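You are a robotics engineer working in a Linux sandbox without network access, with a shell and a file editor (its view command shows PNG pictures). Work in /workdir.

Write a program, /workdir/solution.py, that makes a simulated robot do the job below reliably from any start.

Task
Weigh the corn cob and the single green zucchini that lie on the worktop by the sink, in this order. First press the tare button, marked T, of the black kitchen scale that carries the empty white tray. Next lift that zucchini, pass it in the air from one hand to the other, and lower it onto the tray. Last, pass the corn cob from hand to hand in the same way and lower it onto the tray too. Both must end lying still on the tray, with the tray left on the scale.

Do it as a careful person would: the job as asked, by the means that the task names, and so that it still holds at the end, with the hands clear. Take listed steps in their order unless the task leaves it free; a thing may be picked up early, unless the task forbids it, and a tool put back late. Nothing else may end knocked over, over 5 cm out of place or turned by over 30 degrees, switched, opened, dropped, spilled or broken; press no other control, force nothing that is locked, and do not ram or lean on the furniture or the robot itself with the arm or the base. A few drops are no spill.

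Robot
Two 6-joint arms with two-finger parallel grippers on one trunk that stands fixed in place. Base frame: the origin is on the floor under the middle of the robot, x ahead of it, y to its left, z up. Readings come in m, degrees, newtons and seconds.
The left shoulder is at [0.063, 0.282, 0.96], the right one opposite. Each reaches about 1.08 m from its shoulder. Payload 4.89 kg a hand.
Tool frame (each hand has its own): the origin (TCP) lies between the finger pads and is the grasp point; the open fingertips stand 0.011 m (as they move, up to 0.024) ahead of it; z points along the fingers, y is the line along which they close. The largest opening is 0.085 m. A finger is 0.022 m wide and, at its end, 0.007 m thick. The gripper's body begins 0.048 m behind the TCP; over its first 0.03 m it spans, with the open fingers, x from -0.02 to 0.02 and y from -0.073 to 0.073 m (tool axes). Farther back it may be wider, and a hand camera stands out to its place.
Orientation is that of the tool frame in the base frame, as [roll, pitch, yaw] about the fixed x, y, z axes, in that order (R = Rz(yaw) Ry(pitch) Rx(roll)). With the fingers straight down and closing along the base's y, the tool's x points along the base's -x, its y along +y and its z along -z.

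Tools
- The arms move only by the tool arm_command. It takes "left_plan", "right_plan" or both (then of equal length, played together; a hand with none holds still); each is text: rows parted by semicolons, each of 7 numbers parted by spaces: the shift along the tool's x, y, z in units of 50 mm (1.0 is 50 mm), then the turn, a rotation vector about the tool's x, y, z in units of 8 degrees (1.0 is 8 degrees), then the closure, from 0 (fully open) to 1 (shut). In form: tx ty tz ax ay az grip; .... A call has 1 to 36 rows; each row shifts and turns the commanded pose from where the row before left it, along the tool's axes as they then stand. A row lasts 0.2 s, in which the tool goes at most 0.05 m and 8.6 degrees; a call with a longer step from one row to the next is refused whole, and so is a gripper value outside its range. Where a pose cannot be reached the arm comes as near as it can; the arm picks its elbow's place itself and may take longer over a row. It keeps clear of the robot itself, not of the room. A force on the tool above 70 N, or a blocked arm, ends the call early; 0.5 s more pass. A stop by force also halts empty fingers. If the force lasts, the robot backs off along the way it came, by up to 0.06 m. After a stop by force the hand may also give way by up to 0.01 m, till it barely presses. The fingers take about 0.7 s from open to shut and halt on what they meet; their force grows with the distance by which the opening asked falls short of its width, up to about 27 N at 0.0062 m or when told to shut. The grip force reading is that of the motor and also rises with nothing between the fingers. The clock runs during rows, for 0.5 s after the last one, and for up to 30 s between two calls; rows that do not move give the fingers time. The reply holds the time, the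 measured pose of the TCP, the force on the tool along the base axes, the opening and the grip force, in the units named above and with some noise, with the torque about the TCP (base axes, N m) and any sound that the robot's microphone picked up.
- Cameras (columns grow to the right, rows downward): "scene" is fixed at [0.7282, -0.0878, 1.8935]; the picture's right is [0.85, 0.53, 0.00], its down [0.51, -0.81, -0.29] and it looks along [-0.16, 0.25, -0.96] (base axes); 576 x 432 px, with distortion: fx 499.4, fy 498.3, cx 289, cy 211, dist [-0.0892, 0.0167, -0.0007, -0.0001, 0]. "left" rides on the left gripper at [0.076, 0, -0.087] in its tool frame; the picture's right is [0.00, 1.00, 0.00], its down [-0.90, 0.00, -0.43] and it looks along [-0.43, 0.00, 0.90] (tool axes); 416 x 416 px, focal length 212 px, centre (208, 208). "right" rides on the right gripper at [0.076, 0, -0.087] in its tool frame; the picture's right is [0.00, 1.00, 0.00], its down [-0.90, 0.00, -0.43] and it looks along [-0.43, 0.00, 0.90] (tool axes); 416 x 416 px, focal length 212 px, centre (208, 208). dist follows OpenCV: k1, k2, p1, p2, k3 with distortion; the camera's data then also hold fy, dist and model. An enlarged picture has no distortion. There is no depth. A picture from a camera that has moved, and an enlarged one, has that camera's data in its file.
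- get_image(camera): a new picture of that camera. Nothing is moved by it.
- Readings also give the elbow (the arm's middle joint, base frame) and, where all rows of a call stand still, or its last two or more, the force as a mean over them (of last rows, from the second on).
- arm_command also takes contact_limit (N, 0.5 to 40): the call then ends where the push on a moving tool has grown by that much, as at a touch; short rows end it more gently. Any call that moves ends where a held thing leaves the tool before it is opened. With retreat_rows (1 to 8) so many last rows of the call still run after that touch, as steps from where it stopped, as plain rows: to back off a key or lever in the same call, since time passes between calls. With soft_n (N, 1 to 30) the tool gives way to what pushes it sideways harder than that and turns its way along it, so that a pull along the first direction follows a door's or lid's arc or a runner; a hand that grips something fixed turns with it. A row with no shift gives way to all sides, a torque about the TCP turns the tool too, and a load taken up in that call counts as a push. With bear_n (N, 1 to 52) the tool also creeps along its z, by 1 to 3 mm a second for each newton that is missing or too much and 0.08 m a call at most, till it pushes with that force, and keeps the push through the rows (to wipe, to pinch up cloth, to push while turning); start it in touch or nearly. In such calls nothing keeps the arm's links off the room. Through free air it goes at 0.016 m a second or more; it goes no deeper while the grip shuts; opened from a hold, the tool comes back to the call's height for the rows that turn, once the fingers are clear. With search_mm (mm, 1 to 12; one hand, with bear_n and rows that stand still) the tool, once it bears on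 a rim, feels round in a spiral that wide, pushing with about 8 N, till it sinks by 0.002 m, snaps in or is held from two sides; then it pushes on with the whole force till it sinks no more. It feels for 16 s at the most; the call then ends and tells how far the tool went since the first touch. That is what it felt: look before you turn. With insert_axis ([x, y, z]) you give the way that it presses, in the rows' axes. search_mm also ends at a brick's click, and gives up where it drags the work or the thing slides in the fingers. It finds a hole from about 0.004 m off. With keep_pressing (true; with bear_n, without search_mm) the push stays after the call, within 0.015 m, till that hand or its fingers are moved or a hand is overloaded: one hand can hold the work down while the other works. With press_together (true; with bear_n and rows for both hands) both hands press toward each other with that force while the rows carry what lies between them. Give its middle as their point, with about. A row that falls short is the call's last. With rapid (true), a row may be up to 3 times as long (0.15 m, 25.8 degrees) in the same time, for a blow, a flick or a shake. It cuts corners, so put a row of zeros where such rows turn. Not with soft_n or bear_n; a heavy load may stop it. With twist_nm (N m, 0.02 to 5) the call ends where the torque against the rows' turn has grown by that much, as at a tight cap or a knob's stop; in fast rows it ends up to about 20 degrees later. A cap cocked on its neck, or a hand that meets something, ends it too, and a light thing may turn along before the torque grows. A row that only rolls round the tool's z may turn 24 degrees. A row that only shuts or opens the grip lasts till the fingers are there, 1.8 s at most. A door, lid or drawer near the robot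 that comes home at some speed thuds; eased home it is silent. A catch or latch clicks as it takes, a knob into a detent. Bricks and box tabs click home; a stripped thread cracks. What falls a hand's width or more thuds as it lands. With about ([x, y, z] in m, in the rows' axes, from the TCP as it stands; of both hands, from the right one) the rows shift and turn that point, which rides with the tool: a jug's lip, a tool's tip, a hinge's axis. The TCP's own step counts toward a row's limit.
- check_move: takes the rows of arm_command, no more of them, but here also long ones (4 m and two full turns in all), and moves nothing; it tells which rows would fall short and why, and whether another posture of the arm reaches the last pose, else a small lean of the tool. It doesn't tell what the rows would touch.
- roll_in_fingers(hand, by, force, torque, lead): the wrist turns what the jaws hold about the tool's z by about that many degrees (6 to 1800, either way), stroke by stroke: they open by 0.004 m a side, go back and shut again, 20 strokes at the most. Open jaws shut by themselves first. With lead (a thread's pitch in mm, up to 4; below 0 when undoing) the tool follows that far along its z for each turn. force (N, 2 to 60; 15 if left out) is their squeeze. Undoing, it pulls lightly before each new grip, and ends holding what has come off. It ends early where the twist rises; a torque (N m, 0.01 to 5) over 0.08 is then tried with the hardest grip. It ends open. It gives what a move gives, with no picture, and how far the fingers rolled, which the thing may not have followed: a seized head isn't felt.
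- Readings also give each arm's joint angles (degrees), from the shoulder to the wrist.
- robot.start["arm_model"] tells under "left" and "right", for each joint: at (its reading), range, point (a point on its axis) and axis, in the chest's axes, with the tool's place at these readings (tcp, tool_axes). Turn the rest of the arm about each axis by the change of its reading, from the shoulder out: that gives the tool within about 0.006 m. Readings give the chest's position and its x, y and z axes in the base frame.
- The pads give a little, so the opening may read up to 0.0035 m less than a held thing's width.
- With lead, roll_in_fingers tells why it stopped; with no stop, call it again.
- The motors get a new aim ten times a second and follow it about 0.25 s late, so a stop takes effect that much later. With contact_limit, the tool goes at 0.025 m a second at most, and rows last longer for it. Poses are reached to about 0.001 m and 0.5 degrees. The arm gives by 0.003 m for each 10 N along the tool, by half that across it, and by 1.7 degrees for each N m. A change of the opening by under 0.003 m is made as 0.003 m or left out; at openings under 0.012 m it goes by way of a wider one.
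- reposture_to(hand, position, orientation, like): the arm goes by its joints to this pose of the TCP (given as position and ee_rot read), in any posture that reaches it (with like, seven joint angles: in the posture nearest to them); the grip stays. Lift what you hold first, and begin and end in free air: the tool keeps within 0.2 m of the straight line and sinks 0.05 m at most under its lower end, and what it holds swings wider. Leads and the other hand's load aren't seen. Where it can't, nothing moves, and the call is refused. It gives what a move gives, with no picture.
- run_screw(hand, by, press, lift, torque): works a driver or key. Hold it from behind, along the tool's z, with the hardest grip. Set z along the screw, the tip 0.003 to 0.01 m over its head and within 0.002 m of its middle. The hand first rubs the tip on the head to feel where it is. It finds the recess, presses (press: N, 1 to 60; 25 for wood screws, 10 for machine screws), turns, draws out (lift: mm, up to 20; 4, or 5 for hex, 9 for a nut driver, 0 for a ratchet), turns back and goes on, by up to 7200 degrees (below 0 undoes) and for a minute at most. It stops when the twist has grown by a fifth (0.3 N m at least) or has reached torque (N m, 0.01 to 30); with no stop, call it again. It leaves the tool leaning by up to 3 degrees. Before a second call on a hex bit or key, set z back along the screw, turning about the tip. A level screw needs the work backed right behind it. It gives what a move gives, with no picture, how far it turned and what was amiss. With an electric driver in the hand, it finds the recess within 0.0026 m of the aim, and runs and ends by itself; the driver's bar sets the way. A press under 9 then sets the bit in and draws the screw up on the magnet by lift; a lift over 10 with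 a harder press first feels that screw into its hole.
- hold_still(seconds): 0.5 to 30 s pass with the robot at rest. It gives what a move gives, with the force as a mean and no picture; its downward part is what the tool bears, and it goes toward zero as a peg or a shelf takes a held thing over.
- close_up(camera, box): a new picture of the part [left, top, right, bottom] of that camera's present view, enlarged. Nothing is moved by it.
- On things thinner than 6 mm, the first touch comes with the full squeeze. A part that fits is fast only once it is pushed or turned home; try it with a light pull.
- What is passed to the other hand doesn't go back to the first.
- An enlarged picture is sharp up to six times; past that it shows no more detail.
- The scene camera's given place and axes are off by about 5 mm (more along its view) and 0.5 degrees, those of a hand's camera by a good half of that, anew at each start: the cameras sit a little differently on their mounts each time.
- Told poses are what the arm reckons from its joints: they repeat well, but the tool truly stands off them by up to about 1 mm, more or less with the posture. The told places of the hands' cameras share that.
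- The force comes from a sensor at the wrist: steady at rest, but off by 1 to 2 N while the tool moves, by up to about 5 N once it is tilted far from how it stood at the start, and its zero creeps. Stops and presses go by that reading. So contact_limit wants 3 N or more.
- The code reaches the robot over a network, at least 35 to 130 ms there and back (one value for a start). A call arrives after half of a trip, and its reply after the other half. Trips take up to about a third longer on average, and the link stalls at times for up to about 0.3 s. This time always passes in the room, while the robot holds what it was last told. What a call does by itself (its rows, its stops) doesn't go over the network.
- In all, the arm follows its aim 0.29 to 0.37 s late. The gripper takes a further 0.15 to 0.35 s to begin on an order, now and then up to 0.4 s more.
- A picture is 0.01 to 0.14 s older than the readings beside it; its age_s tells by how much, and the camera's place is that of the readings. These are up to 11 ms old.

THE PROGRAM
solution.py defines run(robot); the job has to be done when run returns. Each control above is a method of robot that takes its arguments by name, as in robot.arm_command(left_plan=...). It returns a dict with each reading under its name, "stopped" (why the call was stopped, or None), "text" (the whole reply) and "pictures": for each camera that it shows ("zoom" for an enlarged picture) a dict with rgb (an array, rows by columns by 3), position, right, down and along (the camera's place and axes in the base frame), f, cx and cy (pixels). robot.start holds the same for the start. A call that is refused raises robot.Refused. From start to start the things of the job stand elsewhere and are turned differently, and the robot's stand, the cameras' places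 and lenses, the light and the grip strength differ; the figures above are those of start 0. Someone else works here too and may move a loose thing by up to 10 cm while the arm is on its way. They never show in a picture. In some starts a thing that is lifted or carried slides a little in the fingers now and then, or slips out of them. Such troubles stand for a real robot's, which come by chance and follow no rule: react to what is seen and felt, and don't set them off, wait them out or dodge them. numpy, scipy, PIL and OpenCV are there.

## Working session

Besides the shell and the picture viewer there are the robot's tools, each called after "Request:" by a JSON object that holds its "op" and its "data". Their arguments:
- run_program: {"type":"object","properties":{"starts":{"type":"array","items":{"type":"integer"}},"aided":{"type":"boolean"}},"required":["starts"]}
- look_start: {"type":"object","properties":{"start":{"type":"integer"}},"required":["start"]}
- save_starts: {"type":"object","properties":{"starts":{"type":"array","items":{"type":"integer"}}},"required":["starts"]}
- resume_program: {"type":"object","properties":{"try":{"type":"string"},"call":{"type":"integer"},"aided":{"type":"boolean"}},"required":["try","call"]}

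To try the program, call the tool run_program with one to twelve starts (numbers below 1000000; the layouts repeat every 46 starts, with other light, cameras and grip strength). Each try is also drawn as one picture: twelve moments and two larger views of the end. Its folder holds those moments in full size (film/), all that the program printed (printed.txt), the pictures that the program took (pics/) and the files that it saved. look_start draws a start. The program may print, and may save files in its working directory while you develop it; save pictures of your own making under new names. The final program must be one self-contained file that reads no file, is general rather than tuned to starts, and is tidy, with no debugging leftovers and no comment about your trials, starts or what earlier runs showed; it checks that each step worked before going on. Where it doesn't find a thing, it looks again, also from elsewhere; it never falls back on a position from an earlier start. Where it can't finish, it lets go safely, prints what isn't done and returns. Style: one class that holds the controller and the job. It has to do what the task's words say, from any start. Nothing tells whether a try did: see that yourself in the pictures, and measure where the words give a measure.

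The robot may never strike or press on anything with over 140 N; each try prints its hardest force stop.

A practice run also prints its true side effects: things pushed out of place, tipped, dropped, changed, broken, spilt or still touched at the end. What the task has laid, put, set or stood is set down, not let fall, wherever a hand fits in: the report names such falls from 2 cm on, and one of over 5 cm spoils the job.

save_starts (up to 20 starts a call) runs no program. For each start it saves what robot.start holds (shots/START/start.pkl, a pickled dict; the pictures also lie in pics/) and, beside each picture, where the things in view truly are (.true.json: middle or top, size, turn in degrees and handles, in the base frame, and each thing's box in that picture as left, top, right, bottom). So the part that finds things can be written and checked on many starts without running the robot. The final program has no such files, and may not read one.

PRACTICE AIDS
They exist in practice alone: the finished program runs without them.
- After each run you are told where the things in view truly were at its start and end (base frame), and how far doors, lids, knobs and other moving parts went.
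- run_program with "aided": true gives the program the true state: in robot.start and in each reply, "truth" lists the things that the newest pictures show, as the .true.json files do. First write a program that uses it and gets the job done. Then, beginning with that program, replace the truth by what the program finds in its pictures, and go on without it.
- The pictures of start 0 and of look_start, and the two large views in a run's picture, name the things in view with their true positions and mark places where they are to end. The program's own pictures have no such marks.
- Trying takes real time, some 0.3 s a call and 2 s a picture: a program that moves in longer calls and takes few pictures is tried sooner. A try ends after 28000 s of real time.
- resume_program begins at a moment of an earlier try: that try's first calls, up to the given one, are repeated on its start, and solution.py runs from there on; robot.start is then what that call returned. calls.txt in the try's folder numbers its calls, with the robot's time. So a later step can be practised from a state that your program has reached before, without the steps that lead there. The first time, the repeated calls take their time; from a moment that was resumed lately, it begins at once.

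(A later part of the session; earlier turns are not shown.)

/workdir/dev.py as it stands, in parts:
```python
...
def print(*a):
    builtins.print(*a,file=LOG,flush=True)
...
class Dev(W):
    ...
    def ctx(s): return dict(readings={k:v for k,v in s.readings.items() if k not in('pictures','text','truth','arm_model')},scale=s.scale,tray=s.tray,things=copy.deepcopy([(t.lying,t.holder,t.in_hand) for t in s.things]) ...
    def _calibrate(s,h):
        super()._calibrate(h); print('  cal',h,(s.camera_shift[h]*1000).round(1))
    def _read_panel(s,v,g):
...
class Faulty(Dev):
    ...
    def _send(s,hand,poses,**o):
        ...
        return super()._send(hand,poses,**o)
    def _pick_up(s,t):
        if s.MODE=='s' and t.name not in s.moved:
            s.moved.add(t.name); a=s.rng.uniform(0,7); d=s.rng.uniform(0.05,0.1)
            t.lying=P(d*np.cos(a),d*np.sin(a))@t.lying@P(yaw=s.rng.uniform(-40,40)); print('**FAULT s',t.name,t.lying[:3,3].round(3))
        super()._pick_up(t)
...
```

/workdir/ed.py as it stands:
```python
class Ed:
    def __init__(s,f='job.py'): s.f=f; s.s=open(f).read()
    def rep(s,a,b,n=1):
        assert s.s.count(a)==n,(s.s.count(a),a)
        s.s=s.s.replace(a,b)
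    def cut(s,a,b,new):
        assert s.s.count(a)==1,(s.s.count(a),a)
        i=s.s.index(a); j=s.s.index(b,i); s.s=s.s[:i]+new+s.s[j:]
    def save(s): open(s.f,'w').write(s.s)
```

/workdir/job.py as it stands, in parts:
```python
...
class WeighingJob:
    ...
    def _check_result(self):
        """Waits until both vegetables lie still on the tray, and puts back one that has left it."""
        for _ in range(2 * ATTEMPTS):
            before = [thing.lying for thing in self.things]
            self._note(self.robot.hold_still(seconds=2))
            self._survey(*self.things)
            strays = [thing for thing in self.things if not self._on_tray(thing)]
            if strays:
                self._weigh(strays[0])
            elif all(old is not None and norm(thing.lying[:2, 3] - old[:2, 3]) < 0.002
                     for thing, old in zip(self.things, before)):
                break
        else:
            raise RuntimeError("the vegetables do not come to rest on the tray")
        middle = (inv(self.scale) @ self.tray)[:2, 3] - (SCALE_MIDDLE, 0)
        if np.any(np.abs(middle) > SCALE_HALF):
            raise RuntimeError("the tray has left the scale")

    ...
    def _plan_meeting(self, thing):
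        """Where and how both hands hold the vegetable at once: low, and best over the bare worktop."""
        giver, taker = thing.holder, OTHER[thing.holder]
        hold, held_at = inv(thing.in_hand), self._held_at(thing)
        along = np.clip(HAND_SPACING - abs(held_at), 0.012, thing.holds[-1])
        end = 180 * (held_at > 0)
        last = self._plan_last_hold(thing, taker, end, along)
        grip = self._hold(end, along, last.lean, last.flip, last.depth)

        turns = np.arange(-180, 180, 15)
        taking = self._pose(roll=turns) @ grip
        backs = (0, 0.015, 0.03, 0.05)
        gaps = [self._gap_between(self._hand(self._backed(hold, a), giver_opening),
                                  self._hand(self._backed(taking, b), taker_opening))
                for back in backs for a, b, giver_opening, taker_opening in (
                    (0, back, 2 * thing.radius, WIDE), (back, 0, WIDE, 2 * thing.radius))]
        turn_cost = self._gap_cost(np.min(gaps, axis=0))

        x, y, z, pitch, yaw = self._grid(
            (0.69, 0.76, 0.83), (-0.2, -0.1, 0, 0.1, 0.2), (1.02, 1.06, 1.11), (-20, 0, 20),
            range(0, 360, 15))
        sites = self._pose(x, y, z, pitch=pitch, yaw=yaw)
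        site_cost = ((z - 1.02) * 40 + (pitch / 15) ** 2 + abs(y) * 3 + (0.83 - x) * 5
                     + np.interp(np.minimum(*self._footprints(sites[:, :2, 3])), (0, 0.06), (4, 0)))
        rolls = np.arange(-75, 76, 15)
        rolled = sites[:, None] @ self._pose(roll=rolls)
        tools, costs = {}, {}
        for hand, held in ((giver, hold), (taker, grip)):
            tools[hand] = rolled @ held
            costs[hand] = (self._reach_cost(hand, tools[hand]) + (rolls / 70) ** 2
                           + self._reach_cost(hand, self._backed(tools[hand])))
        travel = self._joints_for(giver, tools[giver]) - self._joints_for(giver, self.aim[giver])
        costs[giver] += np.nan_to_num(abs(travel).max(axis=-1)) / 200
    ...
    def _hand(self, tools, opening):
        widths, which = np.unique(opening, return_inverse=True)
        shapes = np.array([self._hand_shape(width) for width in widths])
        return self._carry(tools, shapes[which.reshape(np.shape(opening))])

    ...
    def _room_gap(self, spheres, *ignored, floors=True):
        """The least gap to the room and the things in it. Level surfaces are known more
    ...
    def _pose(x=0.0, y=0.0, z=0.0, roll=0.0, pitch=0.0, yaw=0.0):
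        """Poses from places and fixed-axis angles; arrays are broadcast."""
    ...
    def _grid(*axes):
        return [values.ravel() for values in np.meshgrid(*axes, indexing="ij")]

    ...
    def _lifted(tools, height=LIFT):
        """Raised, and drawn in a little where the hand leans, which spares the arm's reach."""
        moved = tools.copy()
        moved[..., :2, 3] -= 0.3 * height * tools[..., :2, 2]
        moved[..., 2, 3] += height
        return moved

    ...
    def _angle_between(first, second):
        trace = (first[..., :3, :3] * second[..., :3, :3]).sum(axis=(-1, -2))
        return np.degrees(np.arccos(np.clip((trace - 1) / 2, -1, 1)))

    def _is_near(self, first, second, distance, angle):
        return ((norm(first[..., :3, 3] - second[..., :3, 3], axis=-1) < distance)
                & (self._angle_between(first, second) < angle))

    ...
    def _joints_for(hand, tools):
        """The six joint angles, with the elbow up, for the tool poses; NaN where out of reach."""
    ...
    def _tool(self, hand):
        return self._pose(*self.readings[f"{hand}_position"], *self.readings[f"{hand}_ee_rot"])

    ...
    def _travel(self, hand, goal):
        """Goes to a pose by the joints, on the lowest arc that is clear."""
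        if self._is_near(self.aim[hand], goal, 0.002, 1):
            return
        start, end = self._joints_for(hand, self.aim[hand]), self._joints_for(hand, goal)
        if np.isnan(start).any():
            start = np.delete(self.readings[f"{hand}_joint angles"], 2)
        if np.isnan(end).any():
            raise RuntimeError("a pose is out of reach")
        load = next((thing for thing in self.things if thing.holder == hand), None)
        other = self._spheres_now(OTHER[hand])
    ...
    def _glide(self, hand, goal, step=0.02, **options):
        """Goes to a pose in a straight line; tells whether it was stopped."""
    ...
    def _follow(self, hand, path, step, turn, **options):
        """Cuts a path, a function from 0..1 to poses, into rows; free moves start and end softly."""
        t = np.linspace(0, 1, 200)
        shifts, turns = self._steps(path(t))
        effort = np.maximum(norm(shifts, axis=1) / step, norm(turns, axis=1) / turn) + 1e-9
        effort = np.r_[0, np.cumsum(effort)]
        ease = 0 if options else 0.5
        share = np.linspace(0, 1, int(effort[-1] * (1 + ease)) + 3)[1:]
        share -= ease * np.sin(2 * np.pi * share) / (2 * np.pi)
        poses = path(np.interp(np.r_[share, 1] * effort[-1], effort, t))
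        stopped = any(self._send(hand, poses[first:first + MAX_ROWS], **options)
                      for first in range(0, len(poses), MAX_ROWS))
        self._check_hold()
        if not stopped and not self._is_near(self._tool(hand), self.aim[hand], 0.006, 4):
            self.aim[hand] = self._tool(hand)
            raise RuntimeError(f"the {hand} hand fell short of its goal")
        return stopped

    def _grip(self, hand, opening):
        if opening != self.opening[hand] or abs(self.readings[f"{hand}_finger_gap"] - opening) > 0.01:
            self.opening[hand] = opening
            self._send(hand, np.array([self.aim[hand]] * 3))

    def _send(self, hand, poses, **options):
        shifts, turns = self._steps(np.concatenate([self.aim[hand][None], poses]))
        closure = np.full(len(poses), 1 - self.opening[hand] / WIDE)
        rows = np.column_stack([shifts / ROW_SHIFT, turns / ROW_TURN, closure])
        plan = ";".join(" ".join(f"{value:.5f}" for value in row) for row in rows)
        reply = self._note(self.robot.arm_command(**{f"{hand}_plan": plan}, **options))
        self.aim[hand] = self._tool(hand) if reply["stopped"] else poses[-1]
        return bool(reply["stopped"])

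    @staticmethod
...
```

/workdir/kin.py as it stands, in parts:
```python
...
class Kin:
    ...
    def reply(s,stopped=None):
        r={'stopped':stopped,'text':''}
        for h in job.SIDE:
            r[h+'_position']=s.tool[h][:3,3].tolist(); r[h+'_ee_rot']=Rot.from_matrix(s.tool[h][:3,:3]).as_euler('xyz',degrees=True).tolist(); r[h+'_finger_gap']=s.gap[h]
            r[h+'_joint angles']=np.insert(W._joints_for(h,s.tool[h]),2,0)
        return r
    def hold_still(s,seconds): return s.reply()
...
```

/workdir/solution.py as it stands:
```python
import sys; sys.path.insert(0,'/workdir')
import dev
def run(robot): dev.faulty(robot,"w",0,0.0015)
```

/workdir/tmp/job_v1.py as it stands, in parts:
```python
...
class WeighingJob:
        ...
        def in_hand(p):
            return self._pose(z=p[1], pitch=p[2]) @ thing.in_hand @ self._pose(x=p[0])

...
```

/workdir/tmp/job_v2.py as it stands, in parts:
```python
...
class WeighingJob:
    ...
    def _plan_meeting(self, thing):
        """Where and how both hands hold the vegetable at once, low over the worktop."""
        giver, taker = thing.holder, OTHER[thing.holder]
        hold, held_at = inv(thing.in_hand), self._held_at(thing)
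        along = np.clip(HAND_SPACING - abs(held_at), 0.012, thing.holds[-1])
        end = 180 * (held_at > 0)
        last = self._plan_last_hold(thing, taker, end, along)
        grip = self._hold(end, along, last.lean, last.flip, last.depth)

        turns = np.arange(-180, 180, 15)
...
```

View /workdir/runs/013_start96/film.png

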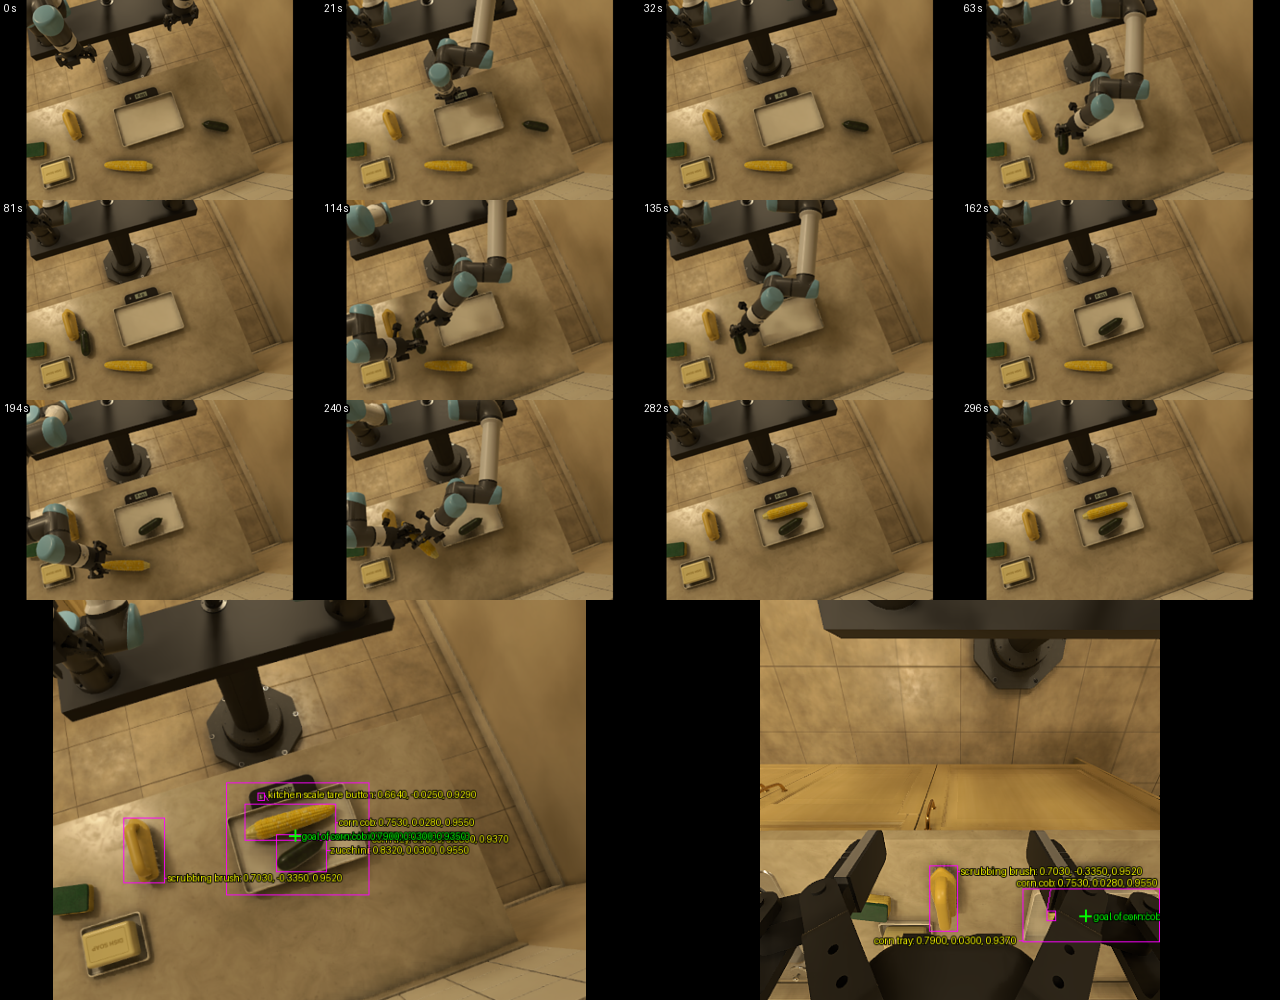

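```bash
cd /workdir && python - <<'E'
from ed import Ed
e=Ed()
e.rep('''"""Where and how both hands hold the vegetable at once: low, and best over the bare worktop."""''','''"""Where and how both hands hold the vegetable at once, low over the worktop."""''')
e.cut('''        x, y, z, pitch, yaw = self._grid(
            (0.69,''','''        rolls = np.arange(-75''','''        x, y, z, pitch, yaw = self._grid(
            (0.72, 0.78, 0.84), (-0.1, 0, 0.1), (1.02, 1.06, 1.11), (-20, 0, 20), range(0, 360, 15))
        sites = self._pose(x, y, z, pitch=pitch, yaw=yaw)
        site_cost = (z - 1.02) * 40 + (pitch / 15) ** 2 + abs(y) * 3 + (0.84 - x) * 5
''')
e.rep('''            elif all(old is not None and norm(thing.lying[:2, 3] - old[:2, 3]) < 0.002
                     for thing, old in zip(self.things, before)):
''','''            elif all(old is not None and abs((inv(old) @ thing.lying)[1, 3]) < 0.002
                     for thing, old in zip(self.things, before)):
''')
e.rep("Waits until both vegetables lie still on the tray, and puts back one that has left it.","Waits until neither vegetable rolls any more, and puts back one that has left the tray.")
e.save()
e=Ed('dev.py')
e.rep('''    def _pick_up(s,t):
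        if s.MODE=='s\'''','''    def _grip(s,hand,o):
        if s.MODE=='v' and o==0 and s.picking and s.picking not in s.moved:
            s.moved.add(s.picking); d=s.rng.uniform(-0.012,0.012),s.rng.uniform(0.002,0.008),s.rng.choice((-1,1))*s.rng.uniform(10,30)
            print('**FAULT v',np.round(d,3).tolist()); g=P(z=d[1])@s.aim[hand]@P(x=d[0],pitch=d[2])
            if s._joints_for(hand,g)[2]>15 and s._joints_for(hand,s._lifted(g))[2]>10 and s._room_gap(s._hand(g,0.06),*s.things)>0: s._glide(hand,g,step=0.005)
            else: print('  skipped')
        super()._grip(hand,o)
    picking=None
    def _put_down(s,t,*a):
        s.picking=None
        if s.MODE=='v' and t.name+'2' not in s.moved:
            s.moved.add(t.name+'2'); d=s.rng.uniform(-0.012,0.012),s.rng.uniform(0,0.006),s.rng.choice((-1,1))*s.rng.uniform(8,20)
            print('**FAULT belief',np.round(d,3).tolist()); t.in_hand=P(z=-d[1],pitch=d[2])@t.in_hand@P(x=d[0])
        super()._put_down(t,*a)
    def _pick_up(s,t):
        s.picking=t.name
        if s.MODE=='s\'''')
e.save()
E
sed -i 's/def run(robot).*/def run(robot): dev.faulty(robot,"v")/' solution.py
```

```text
(no output)
```

Request:
{"op": "run_program", "data": {"starts": [94,100,101,104,106,110], "aided": true}}

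```text
start 94: the program ran to its end; ended at 326 s after 136 calls; force stops 0; side effects: none; picture: runs/014_start94/film.png
truly, at the start (base frame, m): kitchen scale tare button middle [0.764, 0.114, 0.929], slid to -0.0 (shut 0.0, open 0.002); zucchini middle [0.694, 0.354, 0.933], turned -148.0 degrees; corn tray middle [0.89, 0.169, 0.937], turned -90.0 degrees; corn cob middle [0.661, -0.065, 0.933], turned 176.0 degrees
truly, at the end (base frame, m): kitchen scale tare button middle [0.764, 0.114, 0.929], slid to -0.0 (shut 0.0, open 0.002); zucchini middle [0.911, 0.109, 0.953], turned -121.0 degrees; corn tray middle [0.89, 0.169, 0.937], turned -90.0 degrees; corn cob middle [0.873, 0.193, 0.955], turned 67.0 degrees
truly, parts that move: kitchen scale tare button slides from 0 (shut) to 2 (open) mm: -0 at the start, -0 to 1.5 on the way, -0 at the end; sink unit cupboard door turns from 0 (shut) to 94 (open) degrees: 0 at the start, 0 to 0 on the way, 0 at the end
The scale is tared.
The zucchini has passed from the left hand to the right.
Weighing the zucchini: the right hand fell short of its goal.
The zucchini lies on the tray.
The corn cob has passed from the right hand to the left.
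The corn cob lies on the tray.
Done: the zucchini and the corn cob lie still on the tared scale's tray.

start 100: the program ran to its end; ended at 267 s after 113 calls; force stops 0; side effects: none; picture: runs/014_start100/film.png
truly, at the start (base frame, m): kitchen scale tare button middle [0.764, 0.021, 0.929], slid to -0.0 (shut 0.0, open 0.002); zucchini middle [0.795, 0.344, 0.933], turned 56.0 degrees; corn tray middle [0.89, 0.076, 0.937], turned -90.0 degrees; corn cob middle [0.785, -0.123, 0.933], turned -178.0 degrees; scrubbing brush middle [0.803, -0.284, 0.952], turned -170.0 degrees
truly, at the end (base frame, m): kitchen scale tare button middle [0.764, 0.021, 0.929], slid to -0.0 (shut 0.0, open 0.002); zucchini middle [0.922, 0.076, 0.955], turned -104.0 degrees; corn tray middle [0.891, 0.076, 0.937], turned -90.0 degrees; corn cob middle [0.853, 0.085, 0.955], turned -90.0 degrees
truly, parts that move: kitchen scale tare button slides from 0 (shut) to 2 (open) mm: -0 at the start, -0 to 1.6 on the way, -0 at the end
The scale is tared.
The zucchini has passed from the left hand to the right.
The zucchini lies on the tray.
The corn cob has passed from the right hand to the left.
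The corn cob lies on the tray.
Done: the zucchini and the corn cob lie still on the tared scale's tray.

start 101: the program ran to its end; ended at 259 s after 109 calls; force stops 0; side effects: none; picture: runs/014_start101/film.png
truly, at the start (base frame, m): kitchen scale tare button middle [0.764, 0.065, 0.929], slid to -0.0 (shut 0.0, open 0.002); zucchini middle [0.776, 0.412, 0.933], turned 27.0 degrees; corn tray middle [0.89, 0.12, 0.937], turned -90.0 degrees; corn cob middle [0.823, -0.117, 0.933], turned 13.0 degrees; kitchen scale middle [0.85, 0.12, 0.919], turned -90.0 degrees
truly, at the end (base frame, m): kitchen scale tare button middle [0.764, 0.065, 0.929], slid to -0.0 (shut 0.0, open 0.002); zucchini middle [0.922, 0.061, 0.955], turned -104.0 degrees; corn tray middle [0.89, 0.12, 0.937], turned -90.0 degrees; corn cob middle [0.866, 0.134, 0.955], turned 75.0 degrees
truly, parts that move: kitchen scale tare button slides from 0 (shut) to 2 (open) mm: -0 at the start, -0 to 1.6 on the way, -0 at the end
The scale is tared.
The zucchini has passed from the left hand to the right.
The zucchini lies on the tray.
The corn cob has passed from the right hand to the left.
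The corn cob lies on the tray.
Done: the zucchini and the corn cob lie still on the tared scale's tray.

start 104: the program ran to its end; ended at 271 s after 110 calls; force stops 0; side effects: none; picture: runs/014_start104/film.png
truly, at the start (base frame, m): kitchen scale tare button middle [0.764, -0.099, 0.929], slid to -0.0 (shut 0.0, open 0.002); zucchini middle [0.745, 0.19, 0.933], turned -179.0 degrees; corn tray middle [0.89, -0.044, 0.937], turned -90.0 degrees; corn cob middle [0.822, -0.263, 0.933], turned -12.0 degrees; scrubbing brush middle [0.803, -0.403, 0.952], turned -170.0 degrees; sponge middle [0.77, -0.53, 0.926]
truly, at the end (base frame, m): kitchen scale tare button middle [0.764, -0.099, 0.929], slid to -0.0 (shut 0.0, open 0.002); zucchini middle [0.917, -0.066, 0.952], turned -105.0 degrees; corn tray middle [0.89, -0.044, 0.937], turned -90.0 degrees; corn cob middle [0.854, -0.028, 0.955], turned 82.0 degrees
truly, parts that move: kitchen scale tare button slides from 0 (shut) to 2 (open) mm: -0 at the start, -0 to 1.7 on the way, -0 at the end
The scale is tared.
The zucchini has passed from the left hand to the right.
The zucchini lies on the tray.
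The corn cob has passed from the right hand to the left.
The corn cob lies on the tray.
Done: the zucchini and the corn cob lie still on the tared scale's tray.

start 106: the program ran to its end; ended at 261 s after 112 calls; force stops 0; side effects: none; picture: runs/014_start106/film.png
truly, at the start (base frame, m): kitchen scale tare button middle [0.73, -0.125, 0.929], slid to -0.0 (shut 0.0, open 0.002); zucchini middle [0.97, 0.24, 0.933], turned 164.0 degrees; corn tray middle [0.856, -0.07, 0.937], turned -90.0 degrees; corn cob middle [0.771, -0.266, 0.933], turned 175.0 degrees; scrubbing brush middle [0.769, -0.43, 0.952], turned -170.0 degrees
truly, at the end (base frame, m): kitchen scale tare button middle [0.73, -0.125, 0.929], slid to -0.0 (shut 0.0, open 0.002); zucchini middle [0.896, -0.115, 0.954], turned 74.0 degrees; corn tray middle [0.856, -0.07, 0.937], turned -90.0 degrees; corn cob middle [0.826, -0.069, 0.955], turned -88.0 degrees
truly, parts that move: kitchen scale tare button slides from 0 (shut) to 2 (open) mm: -0 at the start, -0 to 1.6 on the way, -0 at the end
The scale is tared.
The zucchini has passed from the left hand to the right.
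The zucchini lies on the tray.
The corn cob has passed from the right hand to the left.
The corn cob lies on the tray.
Done: the zucchini and the corn cob lie still on the tared scale's tray.

start 110: the program ran to its end; ended at 272 s after 108 calls; force stops 0; side effects: none; picture: runs/014_start110/film.png
truly, at the start (base frame, m): kitchen scale tare button middle [0.764, 0.06, 0.929], slid to -0.0 (shut 0.0, open 0.002); zucchini middle [0.646, 0.339, 0.933], turned -28.0 degrees; corn tray middle [0.89, 0.115, 0.937], turned -90.0 degrees; corn cob middle [0.666, -0.107, 0.933], turned -9.0 degrees; scrubbing brush middle [0.803, -0.245, 0.952], turned -170.0 degrees
truly, at the end (base frame, m): kitchen scale tare button middle [0.764, 0.06, 0.929], slid to -0.0 (shut 0.0, open 0.002); zucchini middle [0.931, 0.086, 0.953], turned -106.0 degrees; corn tray middle [0.89, 0.115, 0.937], turned -90.0 degrees; corn cob middle [0.86, 0.117, 0.955], turned 83.0 degrees
truly, parts that move: kitchen scale tare button slides from 0 (shut) to 2 (open) mm: -0 at the start, -0 to 1.7 on the way, -0 at the end; sink unit cupboard door turns from 0 (shut) to 94 (open) degrees: 0 at the start, 0 to 0 on the way, 0 at the end
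The scale is tared.
The zucchini has passed from the left hand to the right.
The zucchini lies on the tray.
The corn cob has passed from the right hand to the left.
The corn cob lies on the tray.
Done: the zucchini and the corn cob lie still on the tared scale's tray.
```

```bash
cd /workdir && for n in 94 100 101 104 106 110; do echo == $n; grep -v 'panel\|find\|cal \|click\|lies\|tared\|Done' runs/014_start$n/log.txt | cut -c1-135 | sed 's/ gap 0.0[0-9]*//; s/stopped in row.*//; s/has passed.*/passed/'; done; grep -B3 'fell short' runs/014_start94/log.txt | cut -c1-300
```

```text
== 94
**FAULT v [0.001, 0.003, -18.118]
  track[28] 1 left gain 0.24 true-prior [-2. -0. -5.] -19 err [ 1.  0. -2.] 0 skew 0
  track[31] 2 left gain 0.72 true-prior [-2. -1. -5.] -19 err [0. 1. 1.] 2 skew 0
  track[36] 2 left gain 0.00 true-prior [-1. -0.  1.] -2 err [-0.  0. -0.] 0 skew -1
  track[43] 2 right gain 0.01 true-prior [-0.  1. -1.] -1 err [ 1. -1.  0.] 1 skew 0
The zucchini passed
**FAULT belief [-0.004, 0.003, 15.289]
  track[46] 1 right gain 0.26 true-prior [-2.  0. -4.] -14 err [10. -0. 25.] -17 skew 0
  track[49] 2 right gain 0.72 true-prior [-2.  0. -4.] 15 err [-1. -0.  1.] 1 skew 0
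  track[52] 1 right gain 0.18 true-prior [ 1.  0. -2.] 1 err [-7. -0. 33.] -10 skew 0
  track[55] 2 right gain 0.00 true-prior [ 0.  1. -2.] -1 err [ 1. -1.  1.] 1 skew 0
  [59 t138.9] right [0.879, 0.0698, 0.9623] [0.3, 0.7, 1.8] 0.0416 
Weighing the zucchini: the right hand fell short of its goal.
  track[74] 1 right gain 0.03 true-prior [-2.  1. -1.] 0 err [ 9. -1. 18.] -36 skew 2
  track[76] 1 right gain 0.08 true-prior [-2.  1. -2.] -1 err [10. -1. 17.] -34 skew 1
  track[79] 2 right gain 0.03 true-prior [-2.  1. -2.] 1 err [-1. -1.  2.] 0 skew 1
  [83 t200.4] right [0.8983, 0.0851, 0.9583] [-0.9, 0.3, 2.0] 0.0416 
**FAULT v [-0.003, 0.003, 19.744]
  track[100] 1 right gain 0.36 true-prior [-6.  0. 12.] 16 err [16. -0. 17.] 8 skew -1
  track[103] 2 right gain 1.03 true-prior [-6.  0. 12.] 20 err [-2. -0.  0.] -1 skew -1
  track[108] 2 right gain 0.03 true-prior [ 2. -0. -0.] 2 err [-1.  0.  1.] -2 skew 0
  track[115] 2 left gain 0.01 true-prior [ 1. -0. -1.] -3 err [-1.  0.  1.] 2 skew 1
The corn cob passed
**FAULT belief [0.008, 0.004, 19.285]
  track[118] 1 left gain 0.28 true-prior [-9. -0.  0.] 21 err [-0.  0.  5.] 5 skew 1
  track[121] 2 left gain 1.08 true-prior [-9. -0.  0.] 21 err [-3.  0.  3.] 2 skew 1
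  track[124] 1 left gain -0.00 true-prior [ 2.  0. -3.] 2 err [ 2. -0.  3.] 4 skew 1
  [127 t308.4] left [0.8786, 0.2111, 0.961] [-0.5, 0.0, -1.8] 0.0451 
== 100
**FAULT v [-0.01, 0.006, -29.435]
  track[29] 1 left gain 0.51 true-prior [16.  1.  9.] -29 err [-1. -1. -2.] 1 skew 1
  track[32] 2 left gain 1.02 true-prior [16.  0.  9.] -29 err [-1. -0. -1.] 1 skew 1
  track[37] 2 left gain -0.00 true-prior [0. 0. 1.] 1 err [-1. -0.  0.] 0 skew 1
  track[44] 2 right gain 0.01 true-prior [ 1.  1. -1.] -2 err [ 1. -1.  1.] 0 skew 0
The zucchini passed
**FAULT belief [0.011, 0.001, -13.509]
  track[47] 1 right gain 0.40 true-prior [15.  1.  3.] 14 err [ 1. -1.  0.] -26 skew 1
  track[50] 2 right gain 1.11 true-prior [15.  1.  4.] -14 err [ 0. -1. -0.] 0 skew 0
  track[53] 1 right gain 0.03 true-prior [-1.  0.  1.] 0 err [-0. -0.  1.] 2 skew 0
  [56 t129.9] right [0.9166, 0.0349, 0.964] [-0.8, -0.7, -0.8] 0.0398 
**FAULT v [0.008, 0.006, 17.603]
  track[73] 1 right gain 0.34 true-prior [-10.  -1.  -4.] 15 err [-4.  1. 10.] -6 skew 0
  track[76] 2 right gain 1.18 true-prior [-10.  -1.  -4.] 17 err [-0.  1. -1.] 1 skew 0
  track[82] 2 right gain 0.01 true-prior [ 1. -1.  2.] -1 err [-0.  1. -0.] 1 skew 1
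  track[89] 2 left gain 0.01 true-prior [-0. -0. -2.] 0 err [-0.  0.  1.] 1 skew -1
The corn cob passed
**FAULT belief [-0.012, 0.003, 19.22]
  track[92] 1 left gain 0.53 true-prior [-15.  -1.   5.] -18 err [1. 1. 5.] 33 skew 3
  track[95] 2 left gain 1.39 true-prior [-14.  -1.   6.] 18 err [-0.  1.  1.] 0 skew -1
  track[98] 1 left gain 0.01 true-prior [-0. -0. -2.] 0 err [0. 0. 2.] -2 skew -1
  [101 t245.7] left [0.8514, 0.0993, 0.9634] [-0.8, -0.2, -1.0] 0.0476 
== 101
**FAULT v [0.01, 0.008, -28.828]
  track[29] 1 left gain 0.45 true-prior [-2. -0. 19.] -28 err [ 3.  0. -2.] 0 skew 1
  track[32] 2 left gain 1.24 true-prior [-2. -0. 20.] -28 err [-1.  0.  1.] 2 skew 1
  track[37] 2 left gain 0.02 true-prior [ 0. -0. -1.] 2 err [-2.  0.  1.] -2 skew 1
  track[44] 2 right gain 0.01 true-prior [-2.  0.  0.] -1 err [ 4. -0.  1.] 0 skew -1
The zucchini passed
**FAULT belief [-0.005, 0.002, 18.372]
  track[47] 1 right gain 0.18 true-prior [-7. -1. -5.] -6 err [9. 1. 4.] 12 skew -7
  track[50] 2 right gain 0.93 true-prior [-7. -1. -5.] 19 err [0. 1. 1.] 5 skew -1
  track[53] 1 right gain 0.01 true-prior [-1. -0. -1.] 2 err [6. 0. 1.] -9 skew 1
  [56 t133.8] right [0.9204, 0.0408, 0.9633] [-1.1, -0.3, 1.4] 0.0403 
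**FAULT v [0.003, 0.004, 18.726]
  track[73] 1 right gain 0.22 true-prior [-7. -0. -6.] 19 err [1. 0. 3.] 1 skew 1
  track[76] 2 right gain 0.99 true-prior [-7.  0. -6.] 19 err [-0. -0.  1.] 0 skew 1
  track[81] 2 right gain 0.03 true-prior [ 0.  1. -1.] 0 err [ 1. -1.  1.] 0 skew 0
  track[88] 2 left gain 0.02 true-prior [ 0.  1. -1.] 0 err [-2. -1.  1.] 0 skew 0
The corn cob passed
**FAULT belief [0.01, 0.001, 8.811]
  track[91] 1 left gain 0.27 true-prior [-13.  -0.   4.] -7 err [-0.  0.  4.] 13 skew 0
  track[94] 2 left gain 0.51 true-prior [-13.  -0.   5.] 7 err [0. 0. 1.] 0 skew 0
  track[97] 1 left gain 0.00 true-prior [ 1.  0. -2.] 0 err [-0. -0.  2.] 0 skew 0
  [100 t242.1] left [0.8705, 0.1489, 0.9604] [-2.3, -0.1, -0.5] 0.0455 
== 104
**FAULT v [-0.011, 0.002, -25.811]
  track[29] 1 left gain 0.58 true-prior [ 10.   1. -14.] -26 err [ 1. -1. -3.] -1 skew 1
  track[32] 2 left gain 1.24 true-prior [ 10.   1. -14.] -26 err [ 1. -1. -2.] 0 skew 1
  track[37] 2 left gain 0.00 true-prior [-1.  0.  4.] -1 err [ 1. -0. -2.] 3 skew 1
  track[44] 2 right gain -0.01 true-prior [-1.  0. -0.] 3 err [-1. -0. -0.] -1 skew 2
The zucchini passed
**FAULT belief [-0.012, 0.002, -15.009]
  track[47] 1 right gain 0.26 true-prior [14.  1.  5.] -14 err [-1. -1. 28.] -18 skew 2
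  track[50] 2 right gain 0.68 true-prior [15.  1.  5.] -14 err [-2. -1.  1.] 1 skew 2
  track[53] 1 right gain -0.01 true-prior [ 2.  1. -1.] 1 err [-3. -1. -0.] 0 skew 2
  [56 t133.7] right [0.9216, -0.0841, 0.9636] [0.9, -0.5, -0.4] 0.0403 
**FAULT v [-0.003, 0.008, 25.032]
  track[73] 1 right gain 0.18 true-prior [-2. -1. -2.] 25 err [-6.  1.  5.] -8 skew -1
  track[76] 2 right gain 1.00 true-prior [-2. -1. -2.] 25 err [ 0.  1. -1.] 0 skew -1
  track[82] 2 right gain 0.01 true-prior [-1. -0.  2.] 0 err [-2.  0. -3.] 2 skew -1
  track[89] 2 left gain 0.08 true-prior [ 3.  1. -3.] 2 err [-2. -1. -0.] -1 skew 0
The corn cob passed
**FAULT belief [0.007, 0.001, 10.714]
  track[92] 1 left gain 0.10 true-prior [ 6. -0.  5.] -12 err [-1.  0. -1.] 23 skew 4
  track[95] 2 left gain 0.82 true-prior [ 7. -0.  5.] 13 err [-1.  0. -4.] 0 skew 0
  track[98] 1 left gain 0.00 true-prior [ 1. -0.  4.] -1 err [-1.  0. -3.] 1 skew 0
  [101 t253.3] left [0.8582, -0.0067, 0.9603] [0.7, 0.3, -0.3] 0.0451 
== 106
**FAULT v [0.002, 0.007, -16.223]
  track[29] 1 left gain 0.20 true-prior [ 4. -1.  9.] -16 err [ 8.  1. 22.] -44 skew 1
  track[32] 2 left gain 0.78 true-prior [ 4. -1. 10.] -17 err [0. 1. 0.] 0 skew 1
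  track[37] 2 left gain -0.00 true-prior [-0. -1. -0.] -1 err [2. 1. 1.] -1 skew 1
  track[44] 2 right gain 0.01 true-prior [ 1.  0. -3.] -1 err [-0. -0. -0.] 0 skew -1
The zucchini passed
**FAULT belief [0.006, 0.005, 15.438]
  track[47] 1 right gain 0.22 true-prior [ 2.  0. -3.] -14 err [-1. -0.  1.] 30 skew 0
  track[50] 2 right gain 0.57 true-prior [ 3.  0. -3.] 14 err [-0. -0.  0.] 1 skew 0
  track[53] 1 right gain 0.00 true-prior [-0.  0. -0.] -1 err [-0. -0.  0.] 1 skew 0
  [56 t132.0] right [0.8847, -0.1319, 0.9606] [-0.5, -0.9, 0.7] 0.0399 
**FAULT v [-0.001, 0.006, -12.105]
  track[73] 1 right gain 0.23 true-prior [ 3.  0. 14.] -12 err [ 2. -0.  6.] -3 skew -1
  track[76] 2 right gain 0.57 true-prior [ 3. -1. 14.] -12 err [0. 1. 0.] -1 skew -1
  track[81] 2 right gain 0.03 true-prior [-0. -0.  1.] -3 err [-1.  0.  3.] 2 skew 0
  track[88] 2 left gain 0.02 true-prior [ 5. -2. -2.] -2 err [-3.  2.  3.] -1 skew -2
The corn cob passed
**FAULT belief [-0.007, 0.004, -16.475]
  track[91] 1 left gain 0.17 true-prior [13. -0.  3.] -16 err [-32.   0.  -2.] -17 skew -2
  track[94] 2 left gain 0.74 true-prior [13. -0.  3.] -16 err [-9.  0. -1.] 1 skew -2
  track[97] 1 left gain -0.01 true-prior [ 8. -0.  1.] 0 err [-12.   0.  -3.] -1 skew -2
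  [100 t238.2] left [0.8257, -0.0504, 0.9558] [0.4, 0.0, 1.9] 0.0477 
== 110
**FAULT v [-0.004, 0.006, 24.011]
  track[29] 1 left gain -0.01 true-prior [ 2.  1. -4.] 25 err [ 0. -1.  8.] -25 skew 1
  track[33] 2 left gain 0.20 true-prior [ 2.  1. -3.] 23 err [-1. -1. -1.] -3 skew 1
  track[39] 2 left gain 0.02 true-prior [1. 0. 0.] 3 err [-1. -0. -0.] 1 skew 2
  track[46] 2 right gain 0.04 true-prior [ 0. -2.  1.] 2 err [-2.  2. -1.] 0 skew 1
The zucchini passed
**FAULT belief [-0.004, 0.004, 14.803]
  track[51] 1 right gain 0.22 true-prior [-6. -1.  9.] -17 err [-4.  1.  5.] 32 skew 0
  track[54] 2 right gain 0.95 true-prior [-6. -0.  9.] 18 err [-2.  0.  3.] -1 skew 0
  track[57] 1 right gain -0.04 true-prior [ 2. -1. -2.] -2 err [-2.  1.  3.] 3 skew 0
  [60 t158.9] right [0.9173, 0.0571, 0.9599] [-3.7, -2.1, 1.5] 0.0416 
**FAULT v [0.003, 0.002, -12.181]
  track[77] 1 right gain 0.20 true-prior [2. 0. 9.] -8 err [ 1. -0. -0.] -4 skew 0
  track[80] 2 right gain 0.88 true-prior [2. 0. 9.] -12 err [ 1. -0.  0.] 0 skew 0
  track[86] 2 right gain 0.01 true-prior [-0.  1.  3.] -4 err [ 1. -1. -1.] 1 skew 0
  track[93] 2 left gain 0.07 true-prior [ 3. -0. -1.] 1 err [-1.  0.  5.] 3 skew -1
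The corn cob passed
**FAULT belief [0.003, 0.001, 14.341]
  track[96] 1 left gain 0.01 true-prior [-6. -0. -6.] 11 err [-2.  0.  3.] 3 skew -1
  [99 t254.5] left [0.8605, 0.1333, 0.9562] [-1.6, 0.2, -2.1] 0.0456 
  track[52] 1 right gain 0.18 gap 0.0416 true-prior [ 1.  0. -2.] 1 err [-7. -0. 33.] -10 skew 0
  track[55] 2 right gain 0.00 gap 0.0416 true-prior [ 0.  1. -2.] -1 err [ 1. -1.  1.] 1 skew 0
  [59 t138.9] right [0.879, 0.0698, 0.9623] [0.3, 0.7, 1.8] 0.0416 stopped in row 12 (right hand): the force on the tool changed by as much as was asked; the
Weighing the zucchini: the right hand fell short of its goal.
```

```bash
cd /workdir && python - <<'E'
from ed import Ed
e=Ed('dev.py')
e.rep('''    def _calibrate(s,h):
''','''    def _send(s,h,poses,**o):
        q0=s.readings[h+'_joint angles']; r=super()._send(h,poses,**o)
        if not r and not s._is_near(s._tool(h),poses[-1],0.003,2):
            print('  SHORT',s.robot.n,h,len(poses),((s._tool(h)-poses[-1])[:3,3]*1000).round(1),s._angle_between(s._tool(h),poses[-1]).round(1),'from',q0,'to',s.readings[h+'_joint angles'],'wanted',s._joints_for(h,poses[-1]).round(),'min elbow',s._joints_for(h,poses)[:,2].min().round())
        return r
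    def _calibrate(s,h):
''')
e.save()
E
sed -n 55,66p runs/014_start94/calls.txt
```

```text
55 126.8 s get_image
56 132.1 s arm_command
57 134.1 s arm_command
58 136.0 s arm_command
59 138.9 s arm_command
60 140.7 s arm_command
61 144.2 s arm_command
62 146.0 s arm_command
63 152.0 s arm_command
64 153.7 s arm_command
65 153.8 s get_image
66 154.0 s close_up
```

Request:
{"op": "run_program", "data": {"starts": [94], "aided": true}}

```text
start 94: the program ran to its end; ended at 279 s after 113 calls; force stops 0; side effects: none; picture: runs/015_start94/film.png
truly, at the start (base frame, m): kitchen scale tare button middle [0.764, 0.114, 0.929], slid to -0.0 (shut 0.0, open 0.002); zucchini middle [0.694, 0.354, 0.933], turned -148.0 degrees; corn tray middle [0.89, 0.169, 0.937], turned -90.0 degrees; corn cob middle [0.661, -0.065, 0.933], turned 176.0 degrees
truly, at the end (base frame, m): kitchen scale tare button middle [0.764, 0.114, 0.929], slid to -0.0 (shut 0.0, open 0.002); zucchini middle [0.904, 0.085, 0.953], turned -139.0 degrees; corn tray middle [0.89, 0.169, 0.937], turned -90.0 degrees; corn cob middle [0.879, 0.187, 0.955], turned -119.0 degrees
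truly, parts that move: kitchen scale tare button slides from 0 (shut) to 2 (open) mm: -0 at the start, -0 to 1.5 on the way, -0 at the end; sink unit cupboard door turns from 0 (shut) to 94 (open) degrees: 0 at the start, 0 to 0 on the way, 0 at the end
The scale is tared.
The zucchini has passed from the left hand to the right.
The zucchini lies on the tray.
The corn cob has passed from the right hand to the left.
The corn cob lies on the tray.
Done: the zucchini and the corn cob lie still on the tared scale's tray.
```

```bash
cd /workdir && grep -B1 -A1 SHORT runs/015_start94/log.txt | cut -c1-300
```

```text
  track[97] 2 left gain 0.98 gap 0.0456 true-prior [ 7. -0.  9.] 19 err [-1.  0.  0.] 1 skew 0
  SHORT 99 left 36 [ 0.5  0.2 -3. ] 0.2 from [8.9, 52.4, 0.0, 32.9, 87.7, 99.0, 76.6] to [10.7, 51.8, 0.0, 32.6, 88.6, 99.9, -70.1] wanted [ 11.  52.  32.  88. 100. -70.] min elbow 32.0
  track[101] 1 left gain 0.01 gap 0.0456 true-prior [ 1.  0. -0.] 0 err [-2. -0. -1.] 0 skew 0
  SHORT 103 left 6 [-0.3 -0.6 -3. ] 0.4 from [10.9, 52.4, 0.0, 37.8, 93.7, 99.9, -108.7] to [10.8, 52.5, 0.0, 40.3, 96.4, 99.9, -108.7] wanted [  11.   53.   40.   96.  100. -109.] min elbow 38.0
  [104 t260.7] left [0.8715, 0.1712, 0.9593] [0.3, -0.2, -2.1] 0.0456 stopped in row 10 (left hand): the force on the tool changed by as much as was asked; the 
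```

```bash
cd /workdir && cp solution.py tmp/stub.py && cat > solution.py <<'E'
def run(robot):
    print(robot.start['text'][:1500])
    r=robot.hold_still(seconds=1); print(r['right_position'],r['right_ee_rot'],r['right_joint angles'])
E
```

```text
(no output)
```

Request:
{"op": "resume_program", "data": {"try": "014_start94", "call": 63, "aided": true}}

```text
start 94: the program ran to its end; ended at 154 s after 1 calls; force stops 0; side effects: none; picture: runs/016_start94/film.png
truly, at the start (base frame, m): kitchen scale tare button middle [0.764, 0.114, 0.929], slid to -0.0 (shut 0.0, open 0.002); zucchini middle [0.694, 0.354, 0.933], turned -148.0 degrees; corn tray middle [0.89, 0.169, 0.937], turned -90.0 degrees; corn cob middle [0.661, -0.065, 0.933], turned 176.0 degrees
truly, at the end (base frame, m): kitchen scale tare button middle [0.764, 0.114, 0.929], slid to -0.0 (shut 0.0, open 0.002); zucchini middle [0.901, 0.084, 0.953], turned -139.0 degrees; corn tray middle [0.89, 0.169, 0.937], turned -90.0 degrees; corn cob middle [0.661, -0.065, 0.933], turned 176.0 degrees
truly, parts that move: kitchen scale tare button slides from 0 (shut) to 2 (open) mm: -0 at the start, -0 to 1.5 on the way, -0 at the end
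time: 152.0
left_position: [0.3608, 0.2994, 1.1987]
left_ee_rot: [180.0, 0.2, -180.0]
left_wrist_force: [0.1, -0.4, -0.1]
left_ft_torque: [0.05, 0.02, -0.01]
left_finger_gap: 0.0853
left_grip_force: 0.1
left_joint angles: [-2.6, -25.9, 0.0, 101.4, 75.7, 90.0, -2.6]
left_elbow: [-0.125, 0.405, 1.3421]
right_position: [0.3633, -0.2995, 1.2054]
right_ee_rot: [-179.9, -0.5, -179.9]
right_wrist_force: [0.4, 0.1, 0.0]
right_ft_torque: [0.01, 0.07, -0.02]
right_finger_gap: 0.0853
right_grip_force: 0.2
right_joint angles: [-2.4, -24.8, 0.0, 99.6, 74.4, 90.1, -2.5]
right_elbow: [-0.1182, -0.405, 1.346]
right joints allow a turn about the tool's z of: [170.0, -170.0]
chest position: [-0.0001, 0.0001, 0.96]
chest axes: [[1.0, 0.0, 0.0], [0.0, 1.0, 0.0], [0.0, 0.0, 1.0]]
[0.3634, -0.2994, 1.2054] [-179.9, -0.5, -179.9] [-2.4, -24.8, 0.0, 99.6, 74.3, 90.1, -2.5]
```

```bash
cd /workdir && python - <<'E'
from ed import Ed
e=Ed()
e.rep('''        self.aim[hand] = self._tool(hand) if reply["stopped"] else poses[-1]
        return bool(reply["stopped"])
''','''        place = self._tool(hand)[:3, 3]
        row = norm(poses[:, :3, 3] - place, axis=1).argmin() if reply["stopped"] else -1
        self.aim[hand] = self._pose(*place - poses[row, :3, 3]) @ poses[row]
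        return bool(reply["stopped"])
''')
e.rep('''    def _send(self, hand, poses, **options):
''','''    def _send(self, hand, poses, **options):
        """Plays the poses as rows. The next rows start from the measured place, but from the
        commanded orientation, as the wrist gives a little."""
''')
e.rep('''        if not stopped and not self._is_near(self._tool(hand), self.aim[hand], 0.006, 4):
''','''        slack = 0.005 + 0.02 * norm(shifts, axis=1).sum()
        if not stopped and not self._is_near(self._tool(hand), poses[-1], slack, 4):
''')
e.rep("if self._is_near(self.aim[hand], goal, 0.002, 1):","if self._is_near(self.aim[hand], goal, 0.006, 1):")
e.save()
e=Ed('dev.py')
e.rep("poses[-1],0.003,2):","poses[-1],0.0025,0.7):")
e.rep(""",'from',q0,'to',s.readings[h+'_joint angles'],'wanted',s._joints_for(h,poses[-1]).round(),'min elbow',s._joints_for(h,poses)[:,2].min().round())""",""",poses[-1][:3,3].round(2),[t.name for t in s.things if t.holder==h])""")
e.save()
E
cp tmp/stub.py solution.py; sed -i 's/def run(robot).*/def run(robot): dev.faulty(robot,"s")/' solution.py
```

```text
(no output)
```

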